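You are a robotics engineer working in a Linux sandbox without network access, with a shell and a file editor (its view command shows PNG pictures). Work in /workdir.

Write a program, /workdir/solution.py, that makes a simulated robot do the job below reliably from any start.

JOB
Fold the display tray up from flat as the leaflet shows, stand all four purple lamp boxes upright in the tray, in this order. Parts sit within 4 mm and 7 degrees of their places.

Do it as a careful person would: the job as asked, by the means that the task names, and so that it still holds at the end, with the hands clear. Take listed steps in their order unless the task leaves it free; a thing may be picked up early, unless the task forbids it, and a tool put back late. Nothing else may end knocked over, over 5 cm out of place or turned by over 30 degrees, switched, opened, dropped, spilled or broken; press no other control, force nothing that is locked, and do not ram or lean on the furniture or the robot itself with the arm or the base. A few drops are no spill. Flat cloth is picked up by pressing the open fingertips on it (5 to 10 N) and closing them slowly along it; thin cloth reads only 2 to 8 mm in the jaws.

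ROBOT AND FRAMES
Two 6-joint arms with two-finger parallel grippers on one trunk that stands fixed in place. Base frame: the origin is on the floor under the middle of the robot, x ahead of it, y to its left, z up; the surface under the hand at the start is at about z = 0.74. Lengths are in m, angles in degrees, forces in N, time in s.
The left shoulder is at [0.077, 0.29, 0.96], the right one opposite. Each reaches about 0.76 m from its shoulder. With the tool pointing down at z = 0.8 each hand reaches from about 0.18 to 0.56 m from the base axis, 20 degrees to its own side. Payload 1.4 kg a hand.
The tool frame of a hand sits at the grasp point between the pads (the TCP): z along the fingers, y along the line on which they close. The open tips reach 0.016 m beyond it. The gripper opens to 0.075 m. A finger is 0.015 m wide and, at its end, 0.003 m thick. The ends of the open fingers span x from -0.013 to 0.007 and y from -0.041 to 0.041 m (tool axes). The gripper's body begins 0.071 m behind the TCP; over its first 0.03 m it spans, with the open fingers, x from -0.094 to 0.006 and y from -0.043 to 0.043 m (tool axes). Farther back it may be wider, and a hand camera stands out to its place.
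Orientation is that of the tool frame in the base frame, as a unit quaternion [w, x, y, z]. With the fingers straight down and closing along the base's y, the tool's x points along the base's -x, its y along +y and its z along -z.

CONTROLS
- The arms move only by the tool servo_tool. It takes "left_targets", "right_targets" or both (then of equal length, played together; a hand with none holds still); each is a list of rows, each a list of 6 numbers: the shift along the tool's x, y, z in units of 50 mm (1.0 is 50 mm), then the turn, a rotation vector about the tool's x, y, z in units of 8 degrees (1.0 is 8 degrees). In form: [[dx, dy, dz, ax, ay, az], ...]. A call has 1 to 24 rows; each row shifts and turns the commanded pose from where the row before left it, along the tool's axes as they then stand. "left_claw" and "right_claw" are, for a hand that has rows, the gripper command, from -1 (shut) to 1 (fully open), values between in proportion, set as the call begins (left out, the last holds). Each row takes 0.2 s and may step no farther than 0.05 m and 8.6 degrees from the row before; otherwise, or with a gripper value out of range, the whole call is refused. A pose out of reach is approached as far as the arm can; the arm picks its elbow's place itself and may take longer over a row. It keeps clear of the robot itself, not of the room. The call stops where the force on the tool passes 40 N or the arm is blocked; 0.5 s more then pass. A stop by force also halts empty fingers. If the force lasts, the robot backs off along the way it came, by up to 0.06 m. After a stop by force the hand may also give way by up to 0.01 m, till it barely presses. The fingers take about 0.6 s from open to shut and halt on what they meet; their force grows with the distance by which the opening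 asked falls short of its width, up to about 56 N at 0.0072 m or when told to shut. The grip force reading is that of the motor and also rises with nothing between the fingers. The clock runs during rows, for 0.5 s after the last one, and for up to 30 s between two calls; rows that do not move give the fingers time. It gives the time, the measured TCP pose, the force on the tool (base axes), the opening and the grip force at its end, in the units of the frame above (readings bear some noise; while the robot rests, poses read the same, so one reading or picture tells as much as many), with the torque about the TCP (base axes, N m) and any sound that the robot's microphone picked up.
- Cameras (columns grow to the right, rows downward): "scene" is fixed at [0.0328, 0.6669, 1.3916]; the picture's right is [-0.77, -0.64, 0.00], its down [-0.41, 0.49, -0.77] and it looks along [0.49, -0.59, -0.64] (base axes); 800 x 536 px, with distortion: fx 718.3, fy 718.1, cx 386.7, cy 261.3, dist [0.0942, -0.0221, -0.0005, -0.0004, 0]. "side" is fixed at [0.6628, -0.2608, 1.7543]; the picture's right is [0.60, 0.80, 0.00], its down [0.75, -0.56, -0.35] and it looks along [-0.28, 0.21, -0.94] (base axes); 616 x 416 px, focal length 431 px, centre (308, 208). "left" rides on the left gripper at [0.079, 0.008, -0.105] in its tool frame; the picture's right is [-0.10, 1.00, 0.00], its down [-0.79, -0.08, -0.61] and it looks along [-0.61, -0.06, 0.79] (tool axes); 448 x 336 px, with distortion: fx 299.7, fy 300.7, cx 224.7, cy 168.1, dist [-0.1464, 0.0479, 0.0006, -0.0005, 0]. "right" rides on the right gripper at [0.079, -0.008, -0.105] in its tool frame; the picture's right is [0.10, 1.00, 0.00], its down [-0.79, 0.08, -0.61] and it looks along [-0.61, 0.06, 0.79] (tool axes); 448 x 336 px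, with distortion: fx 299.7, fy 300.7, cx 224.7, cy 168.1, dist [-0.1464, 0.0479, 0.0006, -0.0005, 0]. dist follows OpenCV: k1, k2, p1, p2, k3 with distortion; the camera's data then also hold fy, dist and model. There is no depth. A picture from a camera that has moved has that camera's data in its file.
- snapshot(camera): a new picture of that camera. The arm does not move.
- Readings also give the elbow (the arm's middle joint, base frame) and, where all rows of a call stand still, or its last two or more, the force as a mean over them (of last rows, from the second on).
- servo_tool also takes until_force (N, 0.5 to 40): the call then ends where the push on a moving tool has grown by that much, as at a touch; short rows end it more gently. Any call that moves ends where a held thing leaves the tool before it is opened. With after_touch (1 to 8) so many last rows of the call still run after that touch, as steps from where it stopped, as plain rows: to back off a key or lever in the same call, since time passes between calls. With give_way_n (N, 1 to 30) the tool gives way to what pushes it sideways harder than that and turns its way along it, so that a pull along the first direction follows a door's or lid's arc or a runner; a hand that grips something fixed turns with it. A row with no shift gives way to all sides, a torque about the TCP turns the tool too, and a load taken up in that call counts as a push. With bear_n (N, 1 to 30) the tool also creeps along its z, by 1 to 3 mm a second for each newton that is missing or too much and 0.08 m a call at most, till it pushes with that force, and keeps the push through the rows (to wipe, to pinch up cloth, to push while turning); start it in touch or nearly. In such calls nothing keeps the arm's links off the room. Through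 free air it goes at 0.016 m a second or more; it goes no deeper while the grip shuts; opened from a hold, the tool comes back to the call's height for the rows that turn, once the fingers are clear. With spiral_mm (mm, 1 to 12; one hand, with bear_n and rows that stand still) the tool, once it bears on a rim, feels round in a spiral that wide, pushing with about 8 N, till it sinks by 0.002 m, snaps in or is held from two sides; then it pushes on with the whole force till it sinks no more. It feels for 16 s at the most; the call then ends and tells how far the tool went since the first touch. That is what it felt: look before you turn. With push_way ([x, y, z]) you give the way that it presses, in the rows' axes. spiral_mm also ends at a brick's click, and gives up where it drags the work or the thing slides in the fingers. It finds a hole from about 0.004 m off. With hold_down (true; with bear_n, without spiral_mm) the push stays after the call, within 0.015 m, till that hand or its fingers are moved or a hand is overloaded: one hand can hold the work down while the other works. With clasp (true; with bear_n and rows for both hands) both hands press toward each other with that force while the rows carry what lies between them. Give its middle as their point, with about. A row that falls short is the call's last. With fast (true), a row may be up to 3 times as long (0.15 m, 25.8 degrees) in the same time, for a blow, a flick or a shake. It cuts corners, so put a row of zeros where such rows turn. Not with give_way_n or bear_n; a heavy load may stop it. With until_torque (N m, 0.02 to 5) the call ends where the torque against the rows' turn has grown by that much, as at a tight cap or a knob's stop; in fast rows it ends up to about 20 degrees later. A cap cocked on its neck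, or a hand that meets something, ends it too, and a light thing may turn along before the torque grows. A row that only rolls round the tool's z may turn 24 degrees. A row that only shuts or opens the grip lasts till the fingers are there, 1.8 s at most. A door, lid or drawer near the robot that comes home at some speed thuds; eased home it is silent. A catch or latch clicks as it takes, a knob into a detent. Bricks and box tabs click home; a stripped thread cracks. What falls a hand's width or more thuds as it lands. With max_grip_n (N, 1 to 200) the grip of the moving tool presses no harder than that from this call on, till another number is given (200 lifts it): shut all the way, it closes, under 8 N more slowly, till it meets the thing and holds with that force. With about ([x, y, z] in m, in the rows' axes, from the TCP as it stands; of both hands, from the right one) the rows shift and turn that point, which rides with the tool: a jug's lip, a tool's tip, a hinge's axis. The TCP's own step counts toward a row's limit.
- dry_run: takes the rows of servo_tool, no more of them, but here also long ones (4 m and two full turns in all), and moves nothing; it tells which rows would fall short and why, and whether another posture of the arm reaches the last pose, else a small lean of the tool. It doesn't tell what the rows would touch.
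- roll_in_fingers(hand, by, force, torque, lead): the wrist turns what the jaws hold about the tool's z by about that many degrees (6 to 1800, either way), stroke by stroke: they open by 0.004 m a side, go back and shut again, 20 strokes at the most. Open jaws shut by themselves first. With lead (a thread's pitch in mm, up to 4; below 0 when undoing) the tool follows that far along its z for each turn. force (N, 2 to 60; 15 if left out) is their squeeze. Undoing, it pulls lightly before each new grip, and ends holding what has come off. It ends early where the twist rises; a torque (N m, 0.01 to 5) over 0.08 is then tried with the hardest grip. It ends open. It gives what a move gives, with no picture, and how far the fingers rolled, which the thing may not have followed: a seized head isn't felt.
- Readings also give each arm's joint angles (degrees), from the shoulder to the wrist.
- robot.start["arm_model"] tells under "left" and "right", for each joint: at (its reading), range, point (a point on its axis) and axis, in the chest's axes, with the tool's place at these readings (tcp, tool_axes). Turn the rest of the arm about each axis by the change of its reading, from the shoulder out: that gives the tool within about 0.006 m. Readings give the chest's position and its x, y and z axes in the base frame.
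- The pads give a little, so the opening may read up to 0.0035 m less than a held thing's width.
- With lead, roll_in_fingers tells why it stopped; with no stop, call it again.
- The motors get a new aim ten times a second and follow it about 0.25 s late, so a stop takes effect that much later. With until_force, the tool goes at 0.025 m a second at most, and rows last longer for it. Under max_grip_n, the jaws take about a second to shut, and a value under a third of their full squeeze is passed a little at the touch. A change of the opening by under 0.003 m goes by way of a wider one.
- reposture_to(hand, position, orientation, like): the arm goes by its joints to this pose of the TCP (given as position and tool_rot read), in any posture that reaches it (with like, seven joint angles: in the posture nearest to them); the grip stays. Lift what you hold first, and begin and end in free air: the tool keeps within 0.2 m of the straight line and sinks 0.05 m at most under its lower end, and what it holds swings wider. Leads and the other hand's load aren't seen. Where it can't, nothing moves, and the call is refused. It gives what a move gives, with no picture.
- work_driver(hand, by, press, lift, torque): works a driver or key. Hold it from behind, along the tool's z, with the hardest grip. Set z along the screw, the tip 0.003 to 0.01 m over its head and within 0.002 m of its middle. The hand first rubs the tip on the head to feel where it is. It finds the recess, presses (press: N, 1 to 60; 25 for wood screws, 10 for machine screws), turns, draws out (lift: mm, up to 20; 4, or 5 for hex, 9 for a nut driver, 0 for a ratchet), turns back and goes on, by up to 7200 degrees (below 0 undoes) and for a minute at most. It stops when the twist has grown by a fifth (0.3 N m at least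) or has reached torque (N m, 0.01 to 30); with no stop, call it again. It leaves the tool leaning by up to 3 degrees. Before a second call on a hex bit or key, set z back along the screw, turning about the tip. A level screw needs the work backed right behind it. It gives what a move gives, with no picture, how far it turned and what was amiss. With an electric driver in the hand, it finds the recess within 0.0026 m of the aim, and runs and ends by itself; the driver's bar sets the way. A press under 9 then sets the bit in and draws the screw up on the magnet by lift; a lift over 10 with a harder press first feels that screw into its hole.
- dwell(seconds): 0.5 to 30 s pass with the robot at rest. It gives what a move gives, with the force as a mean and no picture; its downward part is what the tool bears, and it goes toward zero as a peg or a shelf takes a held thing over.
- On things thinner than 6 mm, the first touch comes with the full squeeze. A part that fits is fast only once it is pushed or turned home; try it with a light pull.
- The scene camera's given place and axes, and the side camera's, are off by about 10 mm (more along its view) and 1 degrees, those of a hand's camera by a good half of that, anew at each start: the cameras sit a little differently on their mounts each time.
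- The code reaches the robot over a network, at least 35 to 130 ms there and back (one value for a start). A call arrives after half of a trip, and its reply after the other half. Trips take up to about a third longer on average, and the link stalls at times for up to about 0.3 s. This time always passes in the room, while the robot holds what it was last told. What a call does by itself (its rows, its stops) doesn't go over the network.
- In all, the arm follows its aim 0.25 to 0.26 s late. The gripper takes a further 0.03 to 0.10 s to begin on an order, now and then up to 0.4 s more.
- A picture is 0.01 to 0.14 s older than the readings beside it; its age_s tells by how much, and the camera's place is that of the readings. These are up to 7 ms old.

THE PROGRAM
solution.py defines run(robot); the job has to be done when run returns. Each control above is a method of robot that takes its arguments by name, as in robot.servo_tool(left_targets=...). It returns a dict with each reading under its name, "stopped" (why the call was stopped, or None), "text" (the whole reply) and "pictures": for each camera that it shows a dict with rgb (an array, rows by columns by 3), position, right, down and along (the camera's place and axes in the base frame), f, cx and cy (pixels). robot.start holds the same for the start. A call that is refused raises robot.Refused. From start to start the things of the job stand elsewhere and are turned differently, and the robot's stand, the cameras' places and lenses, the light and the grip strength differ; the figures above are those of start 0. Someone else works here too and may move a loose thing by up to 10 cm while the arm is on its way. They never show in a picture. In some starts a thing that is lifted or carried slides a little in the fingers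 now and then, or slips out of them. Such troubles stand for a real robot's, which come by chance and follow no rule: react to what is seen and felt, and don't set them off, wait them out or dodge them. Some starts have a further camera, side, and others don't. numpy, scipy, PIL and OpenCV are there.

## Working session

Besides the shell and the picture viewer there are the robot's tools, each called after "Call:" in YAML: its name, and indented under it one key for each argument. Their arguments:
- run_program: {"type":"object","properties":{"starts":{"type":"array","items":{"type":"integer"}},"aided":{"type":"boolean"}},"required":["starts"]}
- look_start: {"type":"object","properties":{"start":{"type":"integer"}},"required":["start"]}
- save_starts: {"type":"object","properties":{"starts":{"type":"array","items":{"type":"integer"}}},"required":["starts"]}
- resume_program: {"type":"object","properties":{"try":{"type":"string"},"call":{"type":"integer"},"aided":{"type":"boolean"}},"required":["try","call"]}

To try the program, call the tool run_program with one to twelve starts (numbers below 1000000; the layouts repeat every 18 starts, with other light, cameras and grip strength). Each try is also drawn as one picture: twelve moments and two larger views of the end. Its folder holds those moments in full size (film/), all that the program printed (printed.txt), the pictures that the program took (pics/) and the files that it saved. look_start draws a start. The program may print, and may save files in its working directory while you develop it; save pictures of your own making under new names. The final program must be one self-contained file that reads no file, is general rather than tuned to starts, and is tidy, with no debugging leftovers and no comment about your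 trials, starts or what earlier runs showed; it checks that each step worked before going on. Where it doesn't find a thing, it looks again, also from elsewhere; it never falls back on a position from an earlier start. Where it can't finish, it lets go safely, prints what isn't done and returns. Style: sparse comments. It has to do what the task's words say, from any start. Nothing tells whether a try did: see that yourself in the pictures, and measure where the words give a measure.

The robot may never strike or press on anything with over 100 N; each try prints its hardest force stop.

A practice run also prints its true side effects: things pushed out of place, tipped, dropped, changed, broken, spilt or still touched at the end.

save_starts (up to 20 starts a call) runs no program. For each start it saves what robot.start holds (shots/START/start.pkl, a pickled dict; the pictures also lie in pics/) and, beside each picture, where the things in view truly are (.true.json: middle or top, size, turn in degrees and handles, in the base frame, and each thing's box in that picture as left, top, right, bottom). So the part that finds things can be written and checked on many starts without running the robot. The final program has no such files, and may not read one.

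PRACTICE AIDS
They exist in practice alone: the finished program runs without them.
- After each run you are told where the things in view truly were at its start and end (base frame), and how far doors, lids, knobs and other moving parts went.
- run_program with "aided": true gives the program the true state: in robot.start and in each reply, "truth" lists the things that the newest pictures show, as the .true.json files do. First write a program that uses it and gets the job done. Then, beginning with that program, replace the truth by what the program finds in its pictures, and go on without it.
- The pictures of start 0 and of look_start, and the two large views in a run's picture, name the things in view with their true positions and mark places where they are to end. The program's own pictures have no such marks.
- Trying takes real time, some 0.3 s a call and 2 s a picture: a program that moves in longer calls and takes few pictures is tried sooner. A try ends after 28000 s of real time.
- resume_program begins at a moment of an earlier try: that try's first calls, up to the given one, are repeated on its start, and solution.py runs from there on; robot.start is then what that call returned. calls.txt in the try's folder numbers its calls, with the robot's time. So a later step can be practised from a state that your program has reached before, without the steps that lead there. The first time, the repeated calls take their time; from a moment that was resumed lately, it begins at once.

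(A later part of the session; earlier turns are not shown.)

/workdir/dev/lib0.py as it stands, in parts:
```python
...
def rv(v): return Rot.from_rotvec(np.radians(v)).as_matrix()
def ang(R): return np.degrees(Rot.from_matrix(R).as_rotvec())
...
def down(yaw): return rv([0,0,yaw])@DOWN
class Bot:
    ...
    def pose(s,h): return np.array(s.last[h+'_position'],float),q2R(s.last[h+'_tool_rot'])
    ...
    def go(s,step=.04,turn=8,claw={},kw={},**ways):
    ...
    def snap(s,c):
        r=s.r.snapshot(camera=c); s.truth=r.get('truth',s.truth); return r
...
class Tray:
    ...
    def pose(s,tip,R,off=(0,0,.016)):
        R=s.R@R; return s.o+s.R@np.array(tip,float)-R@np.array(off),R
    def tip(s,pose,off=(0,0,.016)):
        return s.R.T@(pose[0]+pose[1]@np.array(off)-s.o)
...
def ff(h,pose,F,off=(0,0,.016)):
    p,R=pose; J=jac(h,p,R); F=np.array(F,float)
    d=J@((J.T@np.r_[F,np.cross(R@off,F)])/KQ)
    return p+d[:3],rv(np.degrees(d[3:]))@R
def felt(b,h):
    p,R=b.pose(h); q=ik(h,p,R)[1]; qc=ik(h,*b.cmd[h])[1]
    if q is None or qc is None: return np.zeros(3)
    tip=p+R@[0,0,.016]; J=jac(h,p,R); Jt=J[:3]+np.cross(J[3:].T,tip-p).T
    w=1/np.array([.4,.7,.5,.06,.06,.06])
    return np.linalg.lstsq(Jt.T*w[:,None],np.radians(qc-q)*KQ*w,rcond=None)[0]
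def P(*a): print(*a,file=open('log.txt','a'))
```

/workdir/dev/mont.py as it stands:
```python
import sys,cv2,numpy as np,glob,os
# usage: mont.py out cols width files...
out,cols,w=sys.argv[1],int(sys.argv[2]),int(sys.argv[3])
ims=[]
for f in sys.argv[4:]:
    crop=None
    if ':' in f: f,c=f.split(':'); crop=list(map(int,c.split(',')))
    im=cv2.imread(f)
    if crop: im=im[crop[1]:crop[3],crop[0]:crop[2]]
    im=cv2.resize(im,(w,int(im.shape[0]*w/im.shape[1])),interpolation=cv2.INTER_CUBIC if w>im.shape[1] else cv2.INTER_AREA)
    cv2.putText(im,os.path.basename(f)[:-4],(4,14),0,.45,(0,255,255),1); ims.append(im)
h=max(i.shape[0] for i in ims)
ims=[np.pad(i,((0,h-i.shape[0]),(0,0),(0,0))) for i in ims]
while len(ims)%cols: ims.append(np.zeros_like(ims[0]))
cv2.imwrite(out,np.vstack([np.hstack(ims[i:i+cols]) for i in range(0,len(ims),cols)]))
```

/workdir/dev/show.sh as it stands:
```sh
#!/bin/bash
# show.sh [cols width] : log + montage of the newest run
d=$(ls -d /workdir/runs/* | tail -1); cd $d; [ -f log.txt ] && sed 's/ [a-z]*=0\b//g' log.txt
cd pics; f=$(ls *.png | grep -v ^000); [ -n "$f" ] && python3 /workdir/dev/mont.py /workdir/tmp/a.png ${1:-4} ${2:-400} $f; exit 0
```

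Call:
run_program:
  starts: [17]
  aided: true

```text
start 17: the program ran to its end; ended at 69 s after 48 calls; force stops 0; side effects: none; picture: runs/015_start17/film.png
truly, at the start (base frame, m): display tray middle [0.376, -0.001, 0.741], turned -93.0 degrees; purple lamp box middle [0.528, 0.413, 0.788], turned 162.0 degrees; purple lamp box middle [0.399, 0.424, 0.788], turned 149.0 degrees; purple lamp box middle [0.563, -0.213, 0.788], turned -125.0 degrees; purple lamp box middle [0.601, -0.044, 0.788], turned 166.0 degrees; display tray left inner wall middle [0.388, 0.21, 0.741], turned to -0.0 degrees (shut 90.0, open 0.0); display tray left wall top middle [0.386, 0.181, 0.741], turned to -0.0 degrees (shut 90.0, open 0.0); display tray left front ear middle [0.313, 0.145, 0.741], turned to 0.0 degrees (shut 90.0, open 0.0); display tray left outer wall middle [0.385, 0.152, 0.741], turned to 0.0 degrees (shut 90.0, open 0.0); display tray left back ear middle [0.455, 0.138, 0.741], turned to 0.0 degrees (shut 90.0, open 0.0); display tray front wall middle [0.303, 0.003, 0.741], turned to -0.0 degrees (shut 90.0, open 0.0); display tray right inner wall middle [0.365, -0.212, 0.741], turned to -0.0 degrees (shut 90.0, open 0.0); display tray back wall middle [0.449, -0.005, 0.741], turned to -0.0 degrees (shut 90.0, open 0.0); display tray right wall top middle [0.366, -0.183, 0.741], turned to -0.0 degrees (shut 90.0, open 0.0); display tray right outer wall middle [0.368, -0.153, 0.741], turned to 0.0 degrees (shut 90.0, open 0.0); display tray right front ear middle [0.297, -0.139, 0.741], turned to 0.0 degrees (shut 90.0, open 0.0)
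truly, at the end (base frame, m): display tray middle [0.416, 0.074, 0.741], turned -54.0 degrees; purple lamp box middle [0.528, 0.413, 0.788], turned 162.0 degrees; purple lamp box middle [0.399, 0.424, 0.788], turned 149.0 degrees; purple lamp box middle [0.563, -0.213, 0.788], turned -125.0 degrees; purple lamp box middle [0.601, -0.044, 0.788], turned 166.0 degrees; display tray left back ear middle [0.382, 0.224, 0.762], turned to 0.4 degrees (shut 90.0, open 0.0); display tray back wall middle [0.466, 0.11, 0.764], turned to 56.3 degrees (shut 90.0, open 0.0); display tray left outer wall middle [0.327, 0.198, 0.742], turned to 0.1 degrees (shut 90.0, open 0.0); display tray left wall top middle [0.31, 0.222, 0.742], turned to 0.1 degrees (shut 90.0, open 0.0); display tray left front ear middle [0.275, 0.148, 0.742], turned to 1.4 degrees (shut 90.0, open 0.0); display tray left inner wall middle [0.293, 0.245, 0.742], turned to -0.0 degrees (shut 90.0, open 0.0); display tray front wall middle [0.357, 0.031, 0.742], turned to 0.4 degrees (shut 90.0, open 0.0); display tray right back ear middle [0.548, -0.007, 0.762], turned to 0.1 degrees (shut 90.0, open 0.0); display tray right outer wall middle [0.505, -0.05, 0.742], turned to 0.0 degrees (shut 90.0, open 0.0); display tray right front ear middle [0.441, -0.083, 0.742], turned to 0.3 degrees (shut 90.0, open 0.0); display tray right wall top middle [0.523, -0.074, 0.742], turned to -0.0 degrees (shut 90.0, open 0.0)
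truly, parts that move: display tray left inner wall turns from 90 (shut) to 0 (open) degrees: -0 at the start, -0 to -0 on the way, -0 at the end; display tray left wall top turns from 90 (shut) to 0 (open) degrees: -0 at the start, -0 to 0.1 on the way, 0.1 at the end; display tray left front ear turns from 90 (shut) to 0 (open) degrees: 0 at the start, 0 to 1.6 on the way, 1.4 at the end; display tray left outer wall turns from 90 (shut) to 0 (open) degrees: 0 at the start, 0 to 3.2 on the way, 0.1 at the end; display tray left back ear turns from 90 (shut) to 0 (open) degrees: 0 at the start, 0 to 0.4 on the way, 0.4 at the end; display tray front wall turns from 90 (shut) to 0 (open) degrees: -0 at the start, -0 to 0.4 on the way, 0.4 at the end; display tray right inner wall turns from 90 (shut) to 0 (open) degrees: -0 at the start, -0 to -0 on the way, -0 at the end; display tray back wall turns from 90 (shut) to 0 (open) degrees: -0 at the start, -0 to 113.6 on the way, 56.3 at the end
```

```bash
cd /workdir/dev; bash show.sh 4 448
```

```text
land | near [38.3 70.   5.8] far [104.1  70.2   1.6] tilt 3.7 [ 0.  -0.1 -1.1] w 0.064 0.1 bw=0fw=0 [([0.376, -0.001, 0.741], -93.0, 0)]
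lev | near [37.3 70.9  2.9] far [102.9  71.1  -2.4] tilt 4.6 [  0.2  -0.1 -20.1] w 0.0638 0.0 bw=0fw=0 [([0.376, -0.001, 0.741], -93.0, 0)]
lev | near [38.  71.5  3.4] far [103.3  71.7  -2.4] tilt 5.1 [ -0.1  -0.3 -19.2] w 0.0636 0.0 bw=0fw=0 [([0.376, -0.001, 0.741], -93.0, 0)]
lev | near [38.  71.5  3.5] far [103.4  71.7  -2.4] tilt 5.2 [ -0.2  -0.4 -19.1] w 0.0636 0.0 bw=0fw=0 [([0.376, -0.001, 0.741], -93.0, 0)]
lev | near [38.1 71.7  3.8] far [103.4  71.8  -2.5] tilt 5.5 [ -0.1  -0.4 -19.4] w 0.0636 0.0 bw=0fw=0 [([0.376, -0.001, 0.741], -93.0, 0)]
sq | near [51.4 72.3  2.3] far [101.9  72.1  -2.2] tilt 5.0 [  2.3  -0.4 -21.2] w 0.0487 8.7 bw=0fw=0 [([0.378, -0.001, 0.742], -93.0, 0)]
rock | near [43.2 73.9 -7.7] far [87.5 72.9 16.1] tilt -28.2 [  5.3  -0.8 -24.9] w 0.0483 16.9 bw=34fw= [([0.378, -0.001, 0.741], -93.0, 0)]
open | near [43.5 74.2 -9. ] far [99.3 72.7 23.1] tilt -29.9 [  3.7  -1.  -23.7] w 0.0624 0.1 bw=9fw=0 [([0.379, -0.001, 0.748], -93.0, 9)]
back | near [40.5 69.9  8.6] far [105.8  69.5   5.1] tilt 3.0 [-0.3 -0.1  0.5] w 0.0634 0.0 bw=9fw=0 [([0.375, -0.001, 0.741], -93.0, 0)]
land | near [40.8 71.6  3.2] far [106.   71.2  -1.9] tilt 4.5 [  1.9  -0.2 -15.5] w 0.0634 1.3 bw=9fw=0 [([0.375, -0.001, 0.742], -93.0, 0)]
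sq | near [53.8 71.7  2.2] far [103.5  71.4  -2.3] tilt 5.2 [  2.5  -0.5 -22. ] w 0.0479 11.8 bw=10fw= [([0.38, 0.0, 0.747], -94.0, 6)]
rock | near [46.3 75.8 -9.4] far [85.9 74.4 20.9] tilt -37.5 [  8.2  -1.4 -27.2] w 0.0479 11.5 bw=47fw= [([0.38, 0.0, 0.741], -94.0, 0)]
open | near [ 47.2  75.5 -10.9] far [96.9 72.3 30. ] tilt -39.5 [  6.9  -1.6 -27.2] w 0.0624 0.1 bw=18fw= [([0.382, 0.0, 0.755], -94.0, 17)]
back | near [39.8 70.7  8.3] far [105.5  70.5   5. ] tilt 2.8 [-0.7  0.1  2. ] w 0.0638 0.0 bw=18fw= [([0.378, 0.0, 0.741], -93.0, 0)]
land | near [40.1 71.   3. ] far [105.9  70.8  -1.7] tilt 4.1 [  1.7   0.  -14.1] w 0.064 1.2 bw=18fw= [([0.378, 0.0, 0.741], -93.0, 0)]
sq | near [52.6 71.   2.5] far [103.1  70.5  -2.2] tilt 5.3 [  2.5  -0.4 -21.8] w 0.0487 11.5 bw=18fw= [([0.381, 0.0, 0.744], -94.0, 3)]
rock | near [45.2 73.3 -8.1] far [89.2 72.3 14.8] tilt -27.5 [  4.9  -0.7 -24.7] w 0.0477 15.1 bw=49fw= [([0.381, 0.0, 0.741], -94.0, 0)]
open | near [45.3 73.6 -9.1] far [101.6  71.8  22.4] tilt -29.2 [  4.   -1.1 -24.5] w 0.0626 0.0 bw=20fw= [([0.381, 0.0, 0.743], -94.0, 2)]
back | near [40.1 71.2  7.9] far [105.6  70.8   4.4] tilt 3.0 [-0.4 -0.1  1.3] w 0.0636 0.2 bw=20fw= [([0.38, 0.0, 0.741], -93.0, 0)]
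land | near [41.7 71.3  3. ] far [107.3  71.1  -1.7] tilt 4.1 [  1.7  -0.1 -14.7] w 0.0638 0.9 bw=20fw= [([0.38, 0.0, 0.741], -93.0, 0)]
sq | near [49.1 71.1  2.9] far [100.3  71.1  -1.1] tilt 4.5 [  2.   -0.2 -16.1] w 0.0493 8.2 bw=21fw= [([0.38, 0.0, 0.742], -93.0, 0)]
sq | near [63.1 69.9 24.7] far [78.5 70.1 23.6] tilt 4.0 [  3.   -0.6 -24.2] w 0.0134 58.2 bw=55fw= [([0.377, 0.0, 0.741], -93.0, 0)]
over | near [43.1 71.  32.1] far [47.2 71.  32.3] tilt -3.7 [  4.5  -1.1 -24.1] w 0.0021 57.7 bw=95fw= [([0.377, 0.0, 0.741], -93.0, 0)]
over | near [38.2 70.6 29.4] far [42.2 70.6 30.3] tilt -12.6 [  8.3  -1.2 -26.8] w 0.0021 58.4 bw=104fw [([0.377, 0.0, 0.741], -93.0, 0)]
over | near [32.2 71.8 22.1] far [36.  71.7 23.6] tilt -21.6 [ 12.8  -1.4 -28.8] w 0.0021 58.0 bw=114fw [([0.377, 0.0, 0.741], -93.0, 0)]
up | near [47.4 70.5 34.1] far [51.5 70.5 33.8] tilt 4.2 [  1.3  -1.3 -14.4] w 0.0021 58.3 bw=88fw= [([0.378, 0.0, 0.741], -93.0, 0)]
open | near [28.  71.7  4.3] far [67.1 71.4  1. ] tilt 4.8 [-0.5 -0.4 -2.1] w 0.0372 0.0 bw=58fw= [([0.37, 0.0, 0.741], -92.0, 0)]
wait | near [28.  71.6  4.3] far [67.1 71.4  1. ] tilt 4.8 [-0.5 -0.4 -2.1] w 0.0372 0.1 bw=58fw= [([0.37, 0.0, 0.741], -92.0, 0)]
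shut | near [40.1 71.5  4.2] far [44.1 71.5  3.7] tilt 6.4 [ 0.5  0.1 -3. ] w 0.0021 57.9 bw=85fw= [([0.371, 0.001, 0.741], -93.0, 0)]
moved | near [ 46.4 162.6   5.2] far [ 49.8 164.9   4.8] tilt 5.4 [-0.3  1.  -2.8] w 0.0021 58.1 bw=85fw= [([0.429, 0.075, 0.745], -58.0, 2)]
open | near [ 27.5 156.9   3.9] far [ 59.3 179.1  -0.4] tilt 5.9 [-0.2  0.8 -0.6] w 0.037 0.0 bw=59fw= [([0.423, 0.074, 0.741], -57.0, 0)]
```

```bash
cd /workdir/dev; cat > e6.py <<'E'
def run(robot):
    b=Bot(robot); T=Tray(b.truth)
    def offs(): 
        w=b.last['left_grip_width']/2+.001; return np.array([0,-w,.016]),np.array([0,w,.016])
    def tilt(): return ang(T.R.T@b.pose('left')[1]@R0.T)[1]
    def rep(tag):
        n,f=offs(); F=T.R.T@felt(b,'left'); t=b.last['truth']
        P(tag,'| near',(T.tip(b.pose('left'),n)*1000).round(1),'far',(T.tip(b.pose('left'),f)*1000).round(1),'tilt %.1f'%tilt(),F.round(1),b.last['left_wrist_force'],b.last['left_moment'],'w',b.last['left_grip_width'],b.last['left_gripper_force'],[x['now'] for x in t if x['name'].endswith('back wall')],[(x['centre'],x['yaw'],x['tilt']) for x in t if x['name']=='display tray'])
    def L(tip,a,off,F=(0,0,0)): return ff('left',T.pose(tip,rv([0,a,0])@R0,off),T.R@F,off)
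    R0=rv([-10,0,0])@down(-90)
    mid=np.array([0,0,.016])
    b.go(right=([.35,-.3,.95],down(0)),left=L([.07,.07,.12],3,mid),claw=dict(left=.7))
    b.go(left=L([.07,.07,.02],3,mid))
    b.go(left=L([.07,.07,.0],3,mid),step=.005); rep('land')
    t=T.tip(b.pose('left'),mid); a=2
    b.go(left=[L([t[0],t[1],.002],a,mid,[0,0,-16])]*2,step=.005); rep('lev')
    a0=4
    n=T.tip(b.pose('left'),offs()[0]); o=offs()[0]
    b.go(left=[L([.074,.07,.002],2,mid,[0,0,-16])]*5,claw=dict(left=-1),kw=dict(max_grip_n=25)); rep('sq')
    b.snap('left'); o=offs()[0]; n=np.array([.0475,.07,.002])
    b.go(left=[L(n,a0-x,o,[0,0,-10]) for x in np.linspace(0,55,9)[1:]]); rep('rock')
    b.snap('left')
    b.go(left=[L(n,a0-x,o,[0,0,-10]) for x in np.linspace(55,28,5)[1:]]); rep('unrock')
    b.go(left=[b.cmd['left']]*2,claw=dict(left=.7)); rep('open'); o=offs()[0]
    n=np.array([.04,.07,.003])
    b.go(left=[L(n+[0,0,.004],a0-x,o) for x in np.linspace(28,2,5)]); rep('back')
    b.go(left=[L(n,a0-1,o,[0,0,-16])]*2); rep('land')
    c=np.array([.0465,.07,.0015])
    def G(a,r,F=(0,0,-8)): return L(c,a0-a,mid+[0,0,r],F)
    b.go(left=[G(0,.002,[0,0,-16])]*4,claw=dict(left=-1),kw=dict(max_grip_n=200)); rep('sq')
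    def cycle(a,r,hold=0,n=1):
        for i in range(n):
            b.go(left=[G(x,r) for x in np.linspace(0,a,6)[1:]]); rep('over%d'%a)
            if hold: b.last=robot.dwell(seconds=hold); rep('held')
            if i==0: b.snap('scene')
            b.go(left=[G(x,r,[0,0,-3]) for x in np.linspace(a,-5,6)[1:]])
        b.go(left=[G(0,.01,[0,0,0])]*2,claw=dict(left=.7)); rep('open')
        b.go(left=[G(0,.015,[0,0,0])]*3,claw=dict(left=-1)); rep('shut')
    cycle(10,.02)
    cycle(28,.015)
    cycle(28,.015,hold=20)
    cycle(28,.015,n=3)
    cycle(50,.015)
    cycle(65,.015)
    b.go(left=[b.cmd['left']]*2,claw=dict(left=0)); rep('open')
    b.go(left=(b.cmd['left'][0]+[0,0,.1],b.cmd['left'][1]))
E
cat lib0.py e6.py > ../solution.py; python mont.py ../tmp/b.png 3 600 ../runs/015_start17/pics/00[1-6]*.png
```

```text
(no output)
```

Call:
run_program:
  starts: [17]
  aided: true

```text
start 17: the program ran to its end; ended at 89 s after 50 calls; force stops 0; side effects: none; picture: runs/016_start17/film.png
truly, at the start (base frame, m): display tray middle [0.376, -0.001, 0.741], turned -93.0 degrees; purple lamp box middle [0.528, 0.413, 0.788], turned 162.0 degrees; purple lamp box middle [0.399, 0.424, 0.788], turned 149.0 degrees; purple lamp box middle [0.563, -0.213, 0.788], turned -125.0 degrees; purple lamp box middle [0.601, -0.044, 0.788], turned 166.0 degrees; display tray left inner wall middle [0.388, 0.21, 0.741], turned to -0.0 degrees (shut 90.0, open 0.0); display tray left wall top middle [0.386, 0.181, 0.741], turned to -0.0 degrees (shut 90.0, open 0.0); display tray left front ear middle [0.313, 0.145, 0.741], turned to 0.0 degrees (shut 90.0, open 0.0); display tray left outer wall middle [0.385, 0.152, 0.741], turned to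 0.0 degrees (shut 90.0, open 0.0); display tray left back ear middle [0.455, 0.138, 0.741], turned to 0.0 degrees (shut 90.0, open 0.0); display tray front wall middle [0.303, 0.003, 0.741], turned to -0.0 degrees (shut 90.0, open 0.0); display tray right inner wall middle [0.365, -0.212, 0.741], turned to -0.0 degrees (shut 90.0, open 0.0); display tray back wall middle [0.449, -0.005, 0.741], turned to -0.0 degrees (shut 90.0, open 0.0); display tray right wall top middle [0.366, -0.183, 0.741], turned to -0.0 degrees (shut 90.0, open 0.0); display tray right outer wall middle [0.368, -0.153, 0.741], turned to 0.0 degrees (shut 90.0, open 0.0); display tray right front ear middle [0.297, -0.139, 0.741], turned to 0.0 degrees (shut 90.0, open 0.0)
truly, at the end (base frame, m): display tray middle [0.352, 0.001, 0.742], turned -89.0 degrees; purple lamp box middle [0.528, 0.413, 0.788], turned 162.0 degrees; purple lamp box middle [0.399, 0.424, 0.788], turned 149.0 degrees; purple lamp box middle [0.563, -0.213, 0.788], turned -125.0 degrees; purple lamp box middle [0.601, -0.044, 0.788], turned 166.0 degrees; display tray back wall middle [0.425, 0.002, 0.742], turned to -0.1 degrees (shut 90.0, open 0.0); display tray left back ear middle [0.422, 0.144, 0.742], turned to 1.4 degrees (shut 90.0, open 0.0); display tray left outer wall middle [0.351, 0.154, 0.742], turned to 0.0 degrees (shut 90.0, open 0.0); display tray left wall top middle [0.35, 0.184, 0.742], turned to 0.0 degrees (shut 90.0, open 0.0); display tray left inner wall middle [0.35, 0.213, 0.742], turned to -0.0 degrees (shut 90.0, open 0.0); display tray front wall middle [0.279, 0.0, 0.741], turned to 0.0 degrees (shut 90.0, open 0.0); display tray left front ear middle [0.279, 0.143, 0.742], turned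 to 0.0 degrees (shut 90.0, open 0.0); display tray right inner wall middle [0.355, -0.21, 0.742], turned to -0.0 degrees (shut 90.0, open 0.0); display tray right wall top middle [0.354, -0.181, 0.742], turned to 0.0 degrees (shut 90.0, open 0.0); display tray right back ear middle [0.425, -0.14, 0.742], turned to 0.6 degrees (shut 90.0, open 0.0); display tray right outer wall middle [0.354, -0.151, 0.742], turned to 0.1 degrees (shut 90.0, open 0.0)
truly, parts that move: display tray left inner wall turns from 90 (shut) to 0 (open) degrees: -0 at the start, -0 to -0 on the way, -0 at the end; display tray left wall top turns from 90 (shut) to 0 (open) degrees: -0 at the start, -0 to -0 on the way, 0 at the end; display tray left front ear turns from 90 (shut) to 0 (open) degrees: 0 at the start, 0 to 0 on the way, 0 at the end; display tray left outer wall turns from 90 (shut) to 0 (open) degrees: 0 at the start, 0 to 0.5 on the way, 0 at the end; display tray left back ear turns from 90 (shut) to 0 (open) degrees: 0 at the start, 0 to 1.5 on the way, 1.4 at the end; display tray front wall turns from 90 (shut) to 0 (open) degrees: -0 at the start, -0 to -0 on the way, 0 at the end; display tray right inner wall turns from 90 (shut) to 0 (open) degrees: -0 at the start, -0 to -0 on the way, -0 at the end; display tray back wall turns from 90 (shut) to 0 (open) degrees: -0 at the start, -0.1 to 0.3 on the way, -0.1 at the end
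```

```bash
cd /workdir/dev; bash show.sh 4 448
```

```text
land | near [37.9 70.3  5.4] far [103.9  70.5   2.1] tilt 2.8 [ 0.2 -0.3 -1.7] [-0.8, 0.4, 0.9] [0.01, 0.03, 0.03] w 0.064 0.0 [-0.0] [([0.376, -0.001, 0.741], -93.0, 0)]
lev | near [36.7 70.6  3.1] far [102.4  70.7  -0.2] tilt 2.8 [  0.4  -0.1 -16.7] [0.2, -0.3, 16.9] [0.09, 0.42, -0.04] w 0.0638 0.1 [0.0] [([0.376, -0.001, 0.741], -93.0, 0)]
sq | near [59.7 70.2  2.2] far [90.  70.3  0.9] tilt 2.4 [  0.2  -0.2 -16.7] [-2.9, 1.4, 15.5] [0.08, 0.0, -0.09] w 0.0283 0.8 [-0.0] [([0.374, -0.001, 0.742], -93.0, 0)]
rock | near [54.2 69.9 -2.4] far [55.9 69.8 -0.5] tilt -48.6 [-2.4  0.5 -5.4] [1.5, -0.2, 9.6] [0.03, -0.05, -0.01] w 0.0006 0.1 [-0.0] [([0.373, -0.001, 0.741], -92.0, 0)]
unrock | near [54.1 73.1 -1. ] far [56.6 73.1  0.1] tilt -23.0 [ 0.5 -0.2 -9.5] [-3.0, 1.3, 10.8] [0.08, -0.18, 0.0] w 0.0008 0.1 [0.0] [([0.373, -0.001, 0.742], -92.0, 0)]
open | near [51.5 71.4 -0.6] far [109.2  71.5  29.7] tilt -27.7 [-1.6 -1.1 -9.9] [3.3, 0.3, 10.5] [0.05, 0.14, 0.0] w 0.0632 0.0 [0.0] [([0.373, -0.001, 0.742], -92.0, 0)]
back | near [38.  70.5  8. ] far [104.   70.7   6. ] tilt 1.7 [-0.2 -0.3  0.3] [-7.2, 3.0, 1.2] [-0.01, -0.06, 0.05] w 0.064 0.0 [0.0] [([0.372, -0.001, 0.741], -92.0, 0)]
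land | near [37.8 71.4  3.3] far [103.7  71.4  -0.4] tilt 3.2 [  2.   -0.1 -15.4] [-4.1, 1.4, 15.7] [0.07, 0.36, 0.0] w 0.064 1.0 [0.0] [([0.372, -0.001, 0.741], -92.0, 0)]
sq | near [62.8 67.4  1.8] far [64.8 67.4  1.8] tilt 1.3 [ -1.    0.  -15.1] [2.4, -0.9, 14.3] [-0.02, -0.05, -0.01] w 0.0 44.8 [0.3] [([0.366, -0.002, 0.742], -92.0, 0)]
over10 | near [36.9 77.6  3. ] far [38.9 77.6  3.1] tilt -4.0 [-1.1  0.4 -1.4] [3.6, -2.4, 0.9] [0.04, -0.05, -0.09] w 0.0 44.8 [0.0] [([0.36, 0.001, 0.741], -91.0, 0)]
open | near [13.3 74.  10.6] far [79.  74.3  5.2] tilt 4.7 [ 0.3 -0.1  0.4] [4.7, -1.0, -0.1] [-0.01, 0.06, 0.0] w 0.064 0.1 [0.0] [([0.36, 0.001, 0.741], -91.0, 0)]
shut | near [45.8 74.4 14.1] far [47.8 74.4 14. ] tilt 4.2 [-0.1 -0.   1.1] [-0.3, 0.1, -0.9] [0.0, 0.0, -0.01] w 0.0 41.5 [0.0] [([0.36, 0.001, 0.741], -91.0, 0)]
over28 | near [35.7 77.4  0.3] far [37.5 77.4  1. ] tilt -21.9 [-2.1  0.1 -2.5] [4.5, -0.3, 0.2] [-0.02, -0.02, -0.01] w 0.0 41.8 [-0.0] [([0.359, 0.001, 0.741], -91.0, 0)]
open | near [14.3 73.3 10.7] far [79.5 73.6  5.7] tilt 4.4 [0.  0.  0.8] [3.7, -2.1, -0.7] [-0.01, 0.02, 0.0] w 0.0634 0.2 [-0.0] [([0.359, 0.001, 0.742], -91.0, 0)]
shut | near [45.2 74.5 12.9] far [47.2 74.5 12.7] tilt 4.4 [-0.  -0.1  1.3] [1.6, -0.9, -1.2] [0.02, 0.04, -0.01] w 0.0 43.8 [-0.0] [([0.359, 0.001, 0.742], -91.0, 0)]
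over28 | near [35.5 77.6  0.1] far [37.3 77.5  0.9] tilt -22.3 [-2.6  0.  -2.4] [5.0, -2.0, 1.0] [0.09, 0.01, -0.08] w 0.0 43.7 [0.2] [([0.359, 0.001, 0.742], -91.0, 0)]
held | near [34.2 77.6 -0. ] far [36.1 77.6  0.7] tilt -22.1 [-2.4  0.1 -2.6] [2.1, -0.3, 2.7] [0.02, -0.04, -0.07] w 0.0 44.1 [0.2] [([0.359, 0.001, 0.742], -91.0, 0)]
open | near [14.1 73.9 10.9] far [80.2 74.3  5.9] tilt 4.3 [-0.  -0.1  0.8] [2.8, -1.5, -0.7] [0.03, 0.06, 0.0] w 0.0643 0.1 [0.1] [([0.358, 0.001, 0.741], -91.0, 0)]
shut | near [45.2 73.8 13.6] far [47.2 73.8 13.5] tilt 4.4 [ 0.1 -0.2  0.5] [-0.2, 0.4, -1.3] [-0.01, -0.02, 0.03] w 0.0 40.5 [0.1] [([0.358, 0.001, 0.741], -91.0, 0)]
over28 | near [34.8 77.7  0.3] far [36.6 77.7  1. ] tilt -22.2 [-2.3 -0.  -2.9] [3.9, -2.3, 1.0] [0.04, 0.02, -0.04] w 0.0 41.2 [0.0] [([0.358, 0.001, 0.742], -90.0, 0)]
over28 | near [35.6 75.2  0.2] far [37.5 75.2  0.9] tilt -22.1 [-2.   0.2 -3.1] [4.0, -2.9, 2.7] [0.01, 0.04, -0.04] w 0.0 41.3 [-0.0] [([0.356, 0.001, 0.741], -90.0, 0)]
over28 | near [36.5 74.6  0.1] far [38.4 74.6  0.9] tilt -22.3 [-2.6  0.4 -2.2] [3.8, -1.8, 2.7] [0.05, 0.0, -0.03] w 0.0 40.9 [-0.0] [([0.354, 0.001, 0.741], -90.0, 0)]
open | near [14.4 73.4 10.7] far [80.2 73.6  5.6] tilt 4.4 [ 0.1 -0.1  0.4] [3.9, -1.6, -0.8] [-0.01, -0.01, 0.01] w 0.064 0.0 [0.0] [([0.354, 0.001, 0.741], -90.0, 0)]
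shut | near [47.8 74.  13.5] far [49.8 74.1 13.4] tilt 3.9 [-0.3 -0.   1.1] [3.3, -3.0, -1.7] [0.01, -0.01, 0.03] w 0.0 40.2 [0.0] [([0.354, 0.001, 0.741], -90.0, 0)]
over50 | near [31.3 76.4 -2.5] far [32.7 76.3 -1.1] tilt -43.3 [-1.8 -0.3 -3.9] [1.1, 0.0, 5.9] [0.0, -0.06, -0.01] w 0.0 39.3 [0.0] [([0.353, 0.001, 0.742], -90.0, 0)]
open | near [14.2 73.1 10.6] far [80.  73.5  5.6] tilt 4.3 [-0.  -0.   0.8] [2.2, -1.7, -1.0] [-0.01, 0.01, 0.0] w 0.064 0.1 [0.0] [([0.353, 0.001, 0.741], -89.0, 0)]
shut | near [45.9 73.6 11.9] far [47.9 73.6 11.8] tilt 4.3 [-0.1 -0.1  1.2] [0.5, -0.2, -0.3] [-0.02, 0.0, -0.02] w 0.0 42.4 [0.0] [([0.353, 0.001, 0.741], -89.0, 0)]
over65 | near [32.8 74.4 -3.7] far [33.9 74.4 -2. ] tilt -57.9 [-3.2 -0.5 -2.3] [1.7, 0.9, 7.4] [0.03, -0.01, 0.0] w 0.0 42.0 [0.0] [([0.352, 0.001, 0.742], -89.0, 0)]
open | near [14.5 72.5 10.2] far [79.6 73.   3.8] tilt 5.6 [ 0.9 -0.  -1.9] [3.5, -1.4, -0.5] [0.02, 0.04, -0.02] w 0.0634 0.0 [-0.1] [([0.352, 0.001, 0.742], -89.0, 0)]
shut | near [47.3 73.2 13.2] far [49.3 73.2 13. ] tilt 4.9 [ 0.5 -0.  -1.2] [1.6, -0.7, -0.6] [-0.04, 0.01, -0.01] w 0.0 39.6 [-0.1] [([0.352, 0.001, 0.742], -89.0, 0)]
open | near [28.  73.3 15. ] far [67.8 73.5 11.4] tilt 5.1 [ 0.7 -0.  -1.4] [-0.4, 0.5, 0.2] [-0.01, 0.01, -0.04] w 0.038 0.1 [-0.1] [([0.352, 0.001, 0.742], -89.0, 0)]
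```

View /workdir/tmp/b.png

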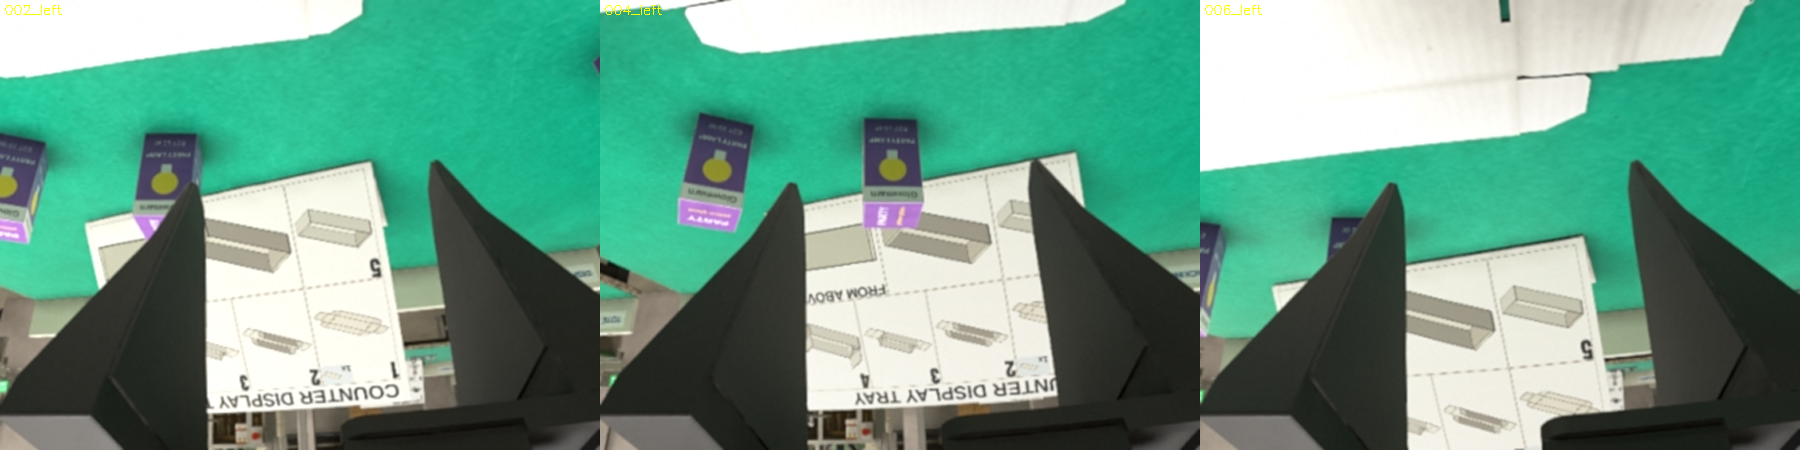

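```bash
cd /workdir/dev; python - <<'E'
s=open('e6.py').read()
s=s.replace("t=T.tip(b.pose('left'),mid); a=2","t=T.tip(b.pose('left'),mid); a=5")
s=s.replace("[L([.074,.07,.002],2,mid,[0,0,-16])]*5,claw=dict(left=-1),kw=dict(max_grip_n=25)); rep('sq')","[L([.073,.07,.002],5,mid,[0,0,-20])]*7,claw=dict(left=-1),kw=dict(max_grip_n=20)); rep('sq')\n    if b.last['left_grip_width']<.04: return")
s=s.replace("rep('rock')","rep('rock')\n    if b.last['left_grip_width']<.04: return")
s=s.replace("o,[0,0,-10]) for x in np.linspace(0,55,9)","o,[0,0,-14]) for x in np.linspace(0,55,9)")
s=s.replace("F.round(1),b.last['left_wrist_force'],b.last['left_moment'],","F.round(0),b.last['left_moment'][1],")
s=s.replace("round(1),'far',(T.tip(b.pose('left'),f)*1000).round(1)","round(1)[::2],'far',(T.tip(b.pose('left'),f)*1000).round(1)[::2]")
s=s.replace("(x['centre'],x['yaw'],x['tilt'])","(x['centre'][0],x['yaw'],x['tilt'])")
s=s.replace("    b.go(right=([.35,-.3,.95],down(0)),left=L","    b.go(right=([.35,-.3,.95],down(0)),left=T.pose([.06,.1,.16],rv([0,25,0])@down(0))); b.snap('left')\n    b.go(left=T.pose([.03,.12,.08],rv([0,25,0])@down(0))); b.snap('left')\n    b.go(left=L")
open('e6.py','w').write(s)
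E
cat lib0.py e6.py > ../solution.py
```

```text
(no output)
```

Call:
run_program:
  starts: [17]
  aided: true

```text
start 17: the program ran to its end; ended at 16 s after 9 calls; force stops 0; side effects: counter tray left side is still touched; picture: runs/017_start17/film.png
truly, at the start (base frame, m): display tray middle [0.376, -0.001, 0.741], turned -93.0 degrees; purple lamp box middle [0.528, 0.413, 0.788], turned 162.0 degrees; purple lamp box middle [0.399, 0.424, 0.788], turned 149.0 degrees; purple lamp box middle [0.563, -0.213, 0.788], turned -125.0 degrees; purple lamp box middle [0.601, -0.044, 0.788], turned 166.0 degrees; display tray left inner wall middle [0.388, 0.21, 0.741], turned to -0.0 degrees (shut 90.0, open 0.0); display tray left wall top middle [0.386, 0.181, 0.741], turned to -0.0 degrees (shut 90.0, open 0.0); display tray left front ear middle [0.313, 0.145, 0.741], turned to 0.0 degrees (shut 90.0, open 0.0); display tray left outer wall middle [0.385, 0.152, 0.741], turned to 0.0 degrees (shut 90.0, open 0.0); display tray left back ear middle [0.455, 0.138, 0.741], turned to 0.0 degrees (shut 90.0, open 0.0); display tray front wall middle [0.303, 0.003, 0.741], turned to -0.0 degrees (shut 90.0, open 0.0); display tray right inner wall middle [0.365, -0.212, 0.741], turned to -0.0 degrees (shut 90.0, open 0.0); display tray back wall middle [0.449, -0.005, 0.741], turned to -0.0 degrees (shut 90.0, open 0.0); display tray right wall top middle [0.366, -0.183, 0.741], turned to -0.0 degrees (shut 90.0, open 0.0); display tray right outer wall middle [0.368, -0.153, 0.741], turned to 0.0 degrees (shut 90.0, open 0.0); display tray right front ear middle [0.297, -0.139, 0.741], turned to 0.0 degrees (shut 90.0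, open 0.0)
truly, at the end (base frame, m): display tray middle [0.376, -0.001, 0.742], turned -93.0 degrees; purple lamp box middle [0.528, 0.413, 0.788], turned 162.0 degrees; purple lamp box middle [0.399, 0.424, 0.788], turned 149.0 degrees; purple lamp box middle [0.563, -0.213, 0.788], turned -125.0 degrees; purple lamp box middle [0.601, -0.044, 0.788], turned 166.0 degrees; display tray left outer wall middle [0.385, 0.152, 0.741], turned to -0.1 degrees (shut 90.0, open 0.0); display tray left wall top middle [0.386, 0.181, 0.741], turned to 1.1 degrees (shut 90.0, open 0.0); display tray left inner wall middle [0.388, 0.21, 0.742], turned to -0.0 degrees (shut 90.0, open 0.0); display tray left back ear middle [0.456, 0.138, 0.741], turned to 0.0 degrees (shut 90.0, open 0.0); display tray left front ear middle [0.313, 0.145, 0.742], turned to 0.0 degrees (shut 90.0, open 0.0); display tray back wall middle [0.449, -0.005, 0.742], turned to 0.0 degrees (shut 90.0, open 0.0); display tray front wall middle [0.303, 0.003, 0.742], turned to 0.0 degrees (shut 90.0, open 0.0); display tray right inner wall middle [0.365, -0.212, 0.742], turned to -0.0 degrees (shut 90.0, open 0.0); display tray right wall top middle [0.366, -0.183, 0.742], turned to -0.0 degrees (shut 90.0, open 0.0); display tray right outer wall middle [0.368, -0.153, 0.742], turned to -0.0 degrees (shut 90.0, open 0.0); display tray right front ear middle [0.297, -0.139, 0.742], turned to -0.0 degrees (shut 90.0, open 0.0)
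truly, parts that move: display tray left inner wall turns from 90 (shut) to 0 (open) degrees: -0 at the start, -0 to -0 on the way, -0 at the end; display tray left wall top turns from 90 (shut) to 0 (open) degrees: -0 at the start, -0 to 1.1 on the way, 1.1 at the end; display tray left front ear turns from 90 (shut) to 0 (open) degrees: 0 at the start, 0 to 0 on the way, 0 at the end; display tray left outer wall turns from 90 (shut) to 0 (open) degrees: 0 at the start, -0.1 to 0 on the way, -0.1 at the end; display tray left back ear turns from 90 (shut) to 0 (open) degrees: 0 at the start, 0 to 0 on the way, 0 at the end; display tray front wall turns from 90 (shut) to 0 (open) degrees: -0 at the start, -0 to -0 on the way, 0 at the end; display tray right inner wall turns from 90 (shut) to 0 (open) degrees: -0 at the start, -0 to -0 on the way, -0 at the end; display tray back wall turns from 90 (shut) to 0 (open) degrees: -0 at the start, -0 to -0 on the way, 0 at the end
  EXTRA {'left hand out of reach, approached as far as the arm can': 'row 3 (row 3: joint 4 at its end (1 is at the shoulder); short by 0.016 m and 2.0 degrees)'}
```

```bash
cd /workdir/dev; bash show.sh 4 448
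```

```text
land | near [ 7.9 18.9] far [73.  29.8] tilt -9.5 [-24.  -3.  48.] 0.03 w 0.064 0.1 [-0.0] [(0.376, -93.0, 0)]
lev | near [-6.7  1.4] far [58.4 10.4] tilt -7.9 [-17.   7.  27.] 0.47 w 0.0638 0.2 [-0.0] [(0.376, -93.0, 0)]
sq | near [-4.6  0.9] far [30.9 -0.2] tilt 2.0 [ -9. -10.  38.] 0.23 w 0.0336 7.6 [0.0] [(0.376, -93.0, 0)]
```

View /workdir/tmp/a.png

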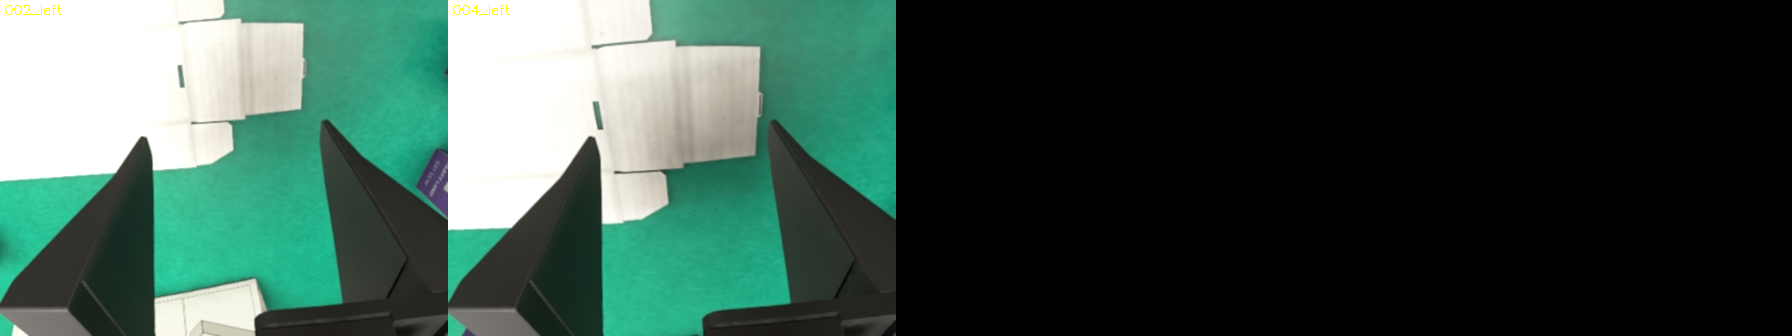

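```bash
cd /workdir/dev; python - <<'E'
s=open('e6.py').read()
s=s.replace("left=T.pose([.06,.1,.16],rv([0,25,0])@down(0))); b.snap('left')\n    b.go(left=T.pose([.03,.12,.08],rv([0,25,0])@down(0))); b.snap('left')\n    b.go(left=L","left=L")
open('e6.py','w').write(s)
E
cat lib0.py e6.py > ../solution.py
```

```text
(no output)
```

Call:
run_program:
  starts: [17]
  aided: true

```text
start 17: the program ran to its end; ended at 14 s after 7 calls; force stops 0; side effects: counter tray is still touched; counter tray back is still touched; picture: runs/018_start17/film.png
truly, at the start (base frame, m): display tray middle [0.376, -0.001, 0.741], turned -93.0 degrees; purple lamp box middle [0.528, 0.413, 0.788], turned 162.0 degrees; purple lamp box middle [0.399, 0.424, 0.788], turned 149.0 degrees; purple lamp box middle [0.563, -0.213, 0.788], turned -125.0 degrees; purple lamp box middle [0.601, -0.044, 0.788], turned 166.0 degrees; display tray left inner wall middle [0.388, 0.21, 0.741], turned to -0.0 degrees (shut 90.0, open 0.0); display tray left wall top middle [0.386, 0.181, 0.741], turned to -0.0 degrees (shut 90.0, open 0.0); display tray left front ear middle [0.313, 0.145, 0.741], turned to 0.0 degrees (shut 90.0, open 0.0); display tray left outer wall middle [0.385, 0.152, 0.741], turned to 0.0 degrees (shut 90.0, open 0.0); display tray left back ear middle [0.455, 0.138, 0.741], turned to 0.0 degrees (shut 90.0, open 0.0); display tray front wall middle [0.303, 0.003, 0.741], turned to -0.0 degrees (shut 90.0, open 0.0); display tray right inner wall middle [0.365, -0.212, 0.741], turned to -0.0 degrees (shut 90.0, open 0.0); display tray back wall middle [0.449, -0.005, 0.741], turned to -0.0 degrees (shut 90.0, open 0.0); display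 tray right wall top middle [0.366, -0.183, 0.741], turned to -0.0 degrees (shut 90.0, open 0.0); display tray right outer wall middle [0.368, -0.153, 0.741], turned to 0.0 degrees (shut 90.0, open 0.0); display tray right front ear middle [0.297, -0.139, 0.741], turned to 0.0 degrees (shut 90.0, open 0.0)
truly, at the end (base frame, m): display tray middle [0.379, -0.001, 0.742], turned -94.0 degrees; purple lamp box middle [0.528, 0.413, 0.788], turned 162.0 degrees; purple lamp box middle [0.399, 0.424, 0.788], turned 149.0 degrees; purple lamp box middle [0.563, -0.213, 0.788], turned -125.0 degrees; purple lamp box middle [0.601, -0.044, 0.788], turned 166.0 degrees; display tray left back ear middle [0.458, 0.137, 0.749], turned to 0.1 degrees (shut 90.0, open 0.0); display tray back wall middle [0.451, -0.006, 0.75], turned to 18.2 degrees (shut 90.0, open 0.0); display tray left outer wall middle [0.389, 0.151, 0.742], turned to 0.8 degrees (shut 90.0, open 0.0); display tray left wall top middle [0.391, 0.181, 0.742], turned to -0.0 degrees (shut 90.0, open 0.0); display tray left front ear middle [0.317, 0.146, 0.742], turned to 0.0 degrees (shut 90.0, open 0.0); display tray front wall middle [0.306, 0.004, 0.742], turned to -0.0 degrees (shut 90.0, open 0.0); display tray left inner wall middle [0.393, 0.21, 0.743], turned to -0.0 degrees (shut 90.0, open 0.0); display tray right back ear middle [0.44, -0.148, 0.749], turned to 0.2 degrees (shut 90.0, open 0.0); display tray right inner wall middle [0.365, -0.212, 0.742], turned to -0.0 degrees (shut 90.0, open 0.0); display tray right outer wall middle [0.369, -0.153, 0.742], turned to 0.5 degrees (shut 90.0, open 0.0); display tray right wall top middle [0.367, -0.183, 0.742], turned to -0.0 degrees (shut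 90.0, open 0.0)
truly, parts that move: display tray left inner wall turns from 90 (shut) to 0 (open) degrees: -0 at the start, -0 to -0 on the way, -0 at the end; display tray left wall top turns from 90 (shut) to 0 (open) degrees: -0 at the start, -0 to -0 on the way, -0 at the end; display tray left front ear turns from 90 (shut) to 0 (open) degrees: 0 at the start, 0 to 0 on the way, 0 at the end; display tray left outer wall turns from 90 (shut) to 0 (open) degrees: 0 at the start, 0 to 0.8 on the way, 0.8 at the end; display tray left back ear turns from 90 (shut) to 0 (open) degrees: 0 at the start, 0 to 0.1 on the way, 0.1 at the end; display tray front wall turns from 90 (shut) to 0 (open) degrees: -0 at the start, -0 to -0 on the way, -0 at the end; display tray right inner wall turns from 90 (shut) to 0 (open) degrees: -0 at the start, -0 to -0 on the way, -0 at the end; display tray back wall turns from 90 (shut) to 0 (open) degrees: -0 at the start, -0 to 18.2 on the way, 18.2 at the end
```

```bash
cd /workdir/dev; bash show.sh 4 448
```

```text
land | near [38.5  4.9] far [104.4   1.6] tilt 2.9 [ 0. -0. -2.] 0.04 w 0.064 0.0 [0.0] [(0.376, -93.0, 0)]
lev | near [38.4  3.7] far [103.7  -1.9] tilt 4.9 [ -0.  -0. -15.] -0.51 w 0.0636 0.1 [0.0] [(0.376, -93.0, 0)]
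sq | near [50.7  2.8] far [100.4  -1.5] tilt 4.9 [ -0.  -1. -20.] 0.48 w 0.0479 17.1 [0.3] [(0.378, -93.0, 0)]
rock | near [51.4 -4.7] far [71.  18.1] tilt -49.3 [  4.  -1. -15.] -0.01 w 0.0281 0.2 [18.2] [(0.379, -94.0, 0)]
```

```bash
cd /workdir/dev; python - <<'E'
s=open('e6.py').read()
s=s.replace("rep('rock')\n    if b.last['left_grip_width']<.04: return","rep('rock')")
s=s.replace("np.linspace(0,55,9)","np.linspace(0,48,8)").replace("np.linspace(55,28,5)","np.linspace(48,28,4)")
open('e6.py','w').write(s)
E
cat lib0.py e6.py > ../solution.py
```

```text
(no output)
```

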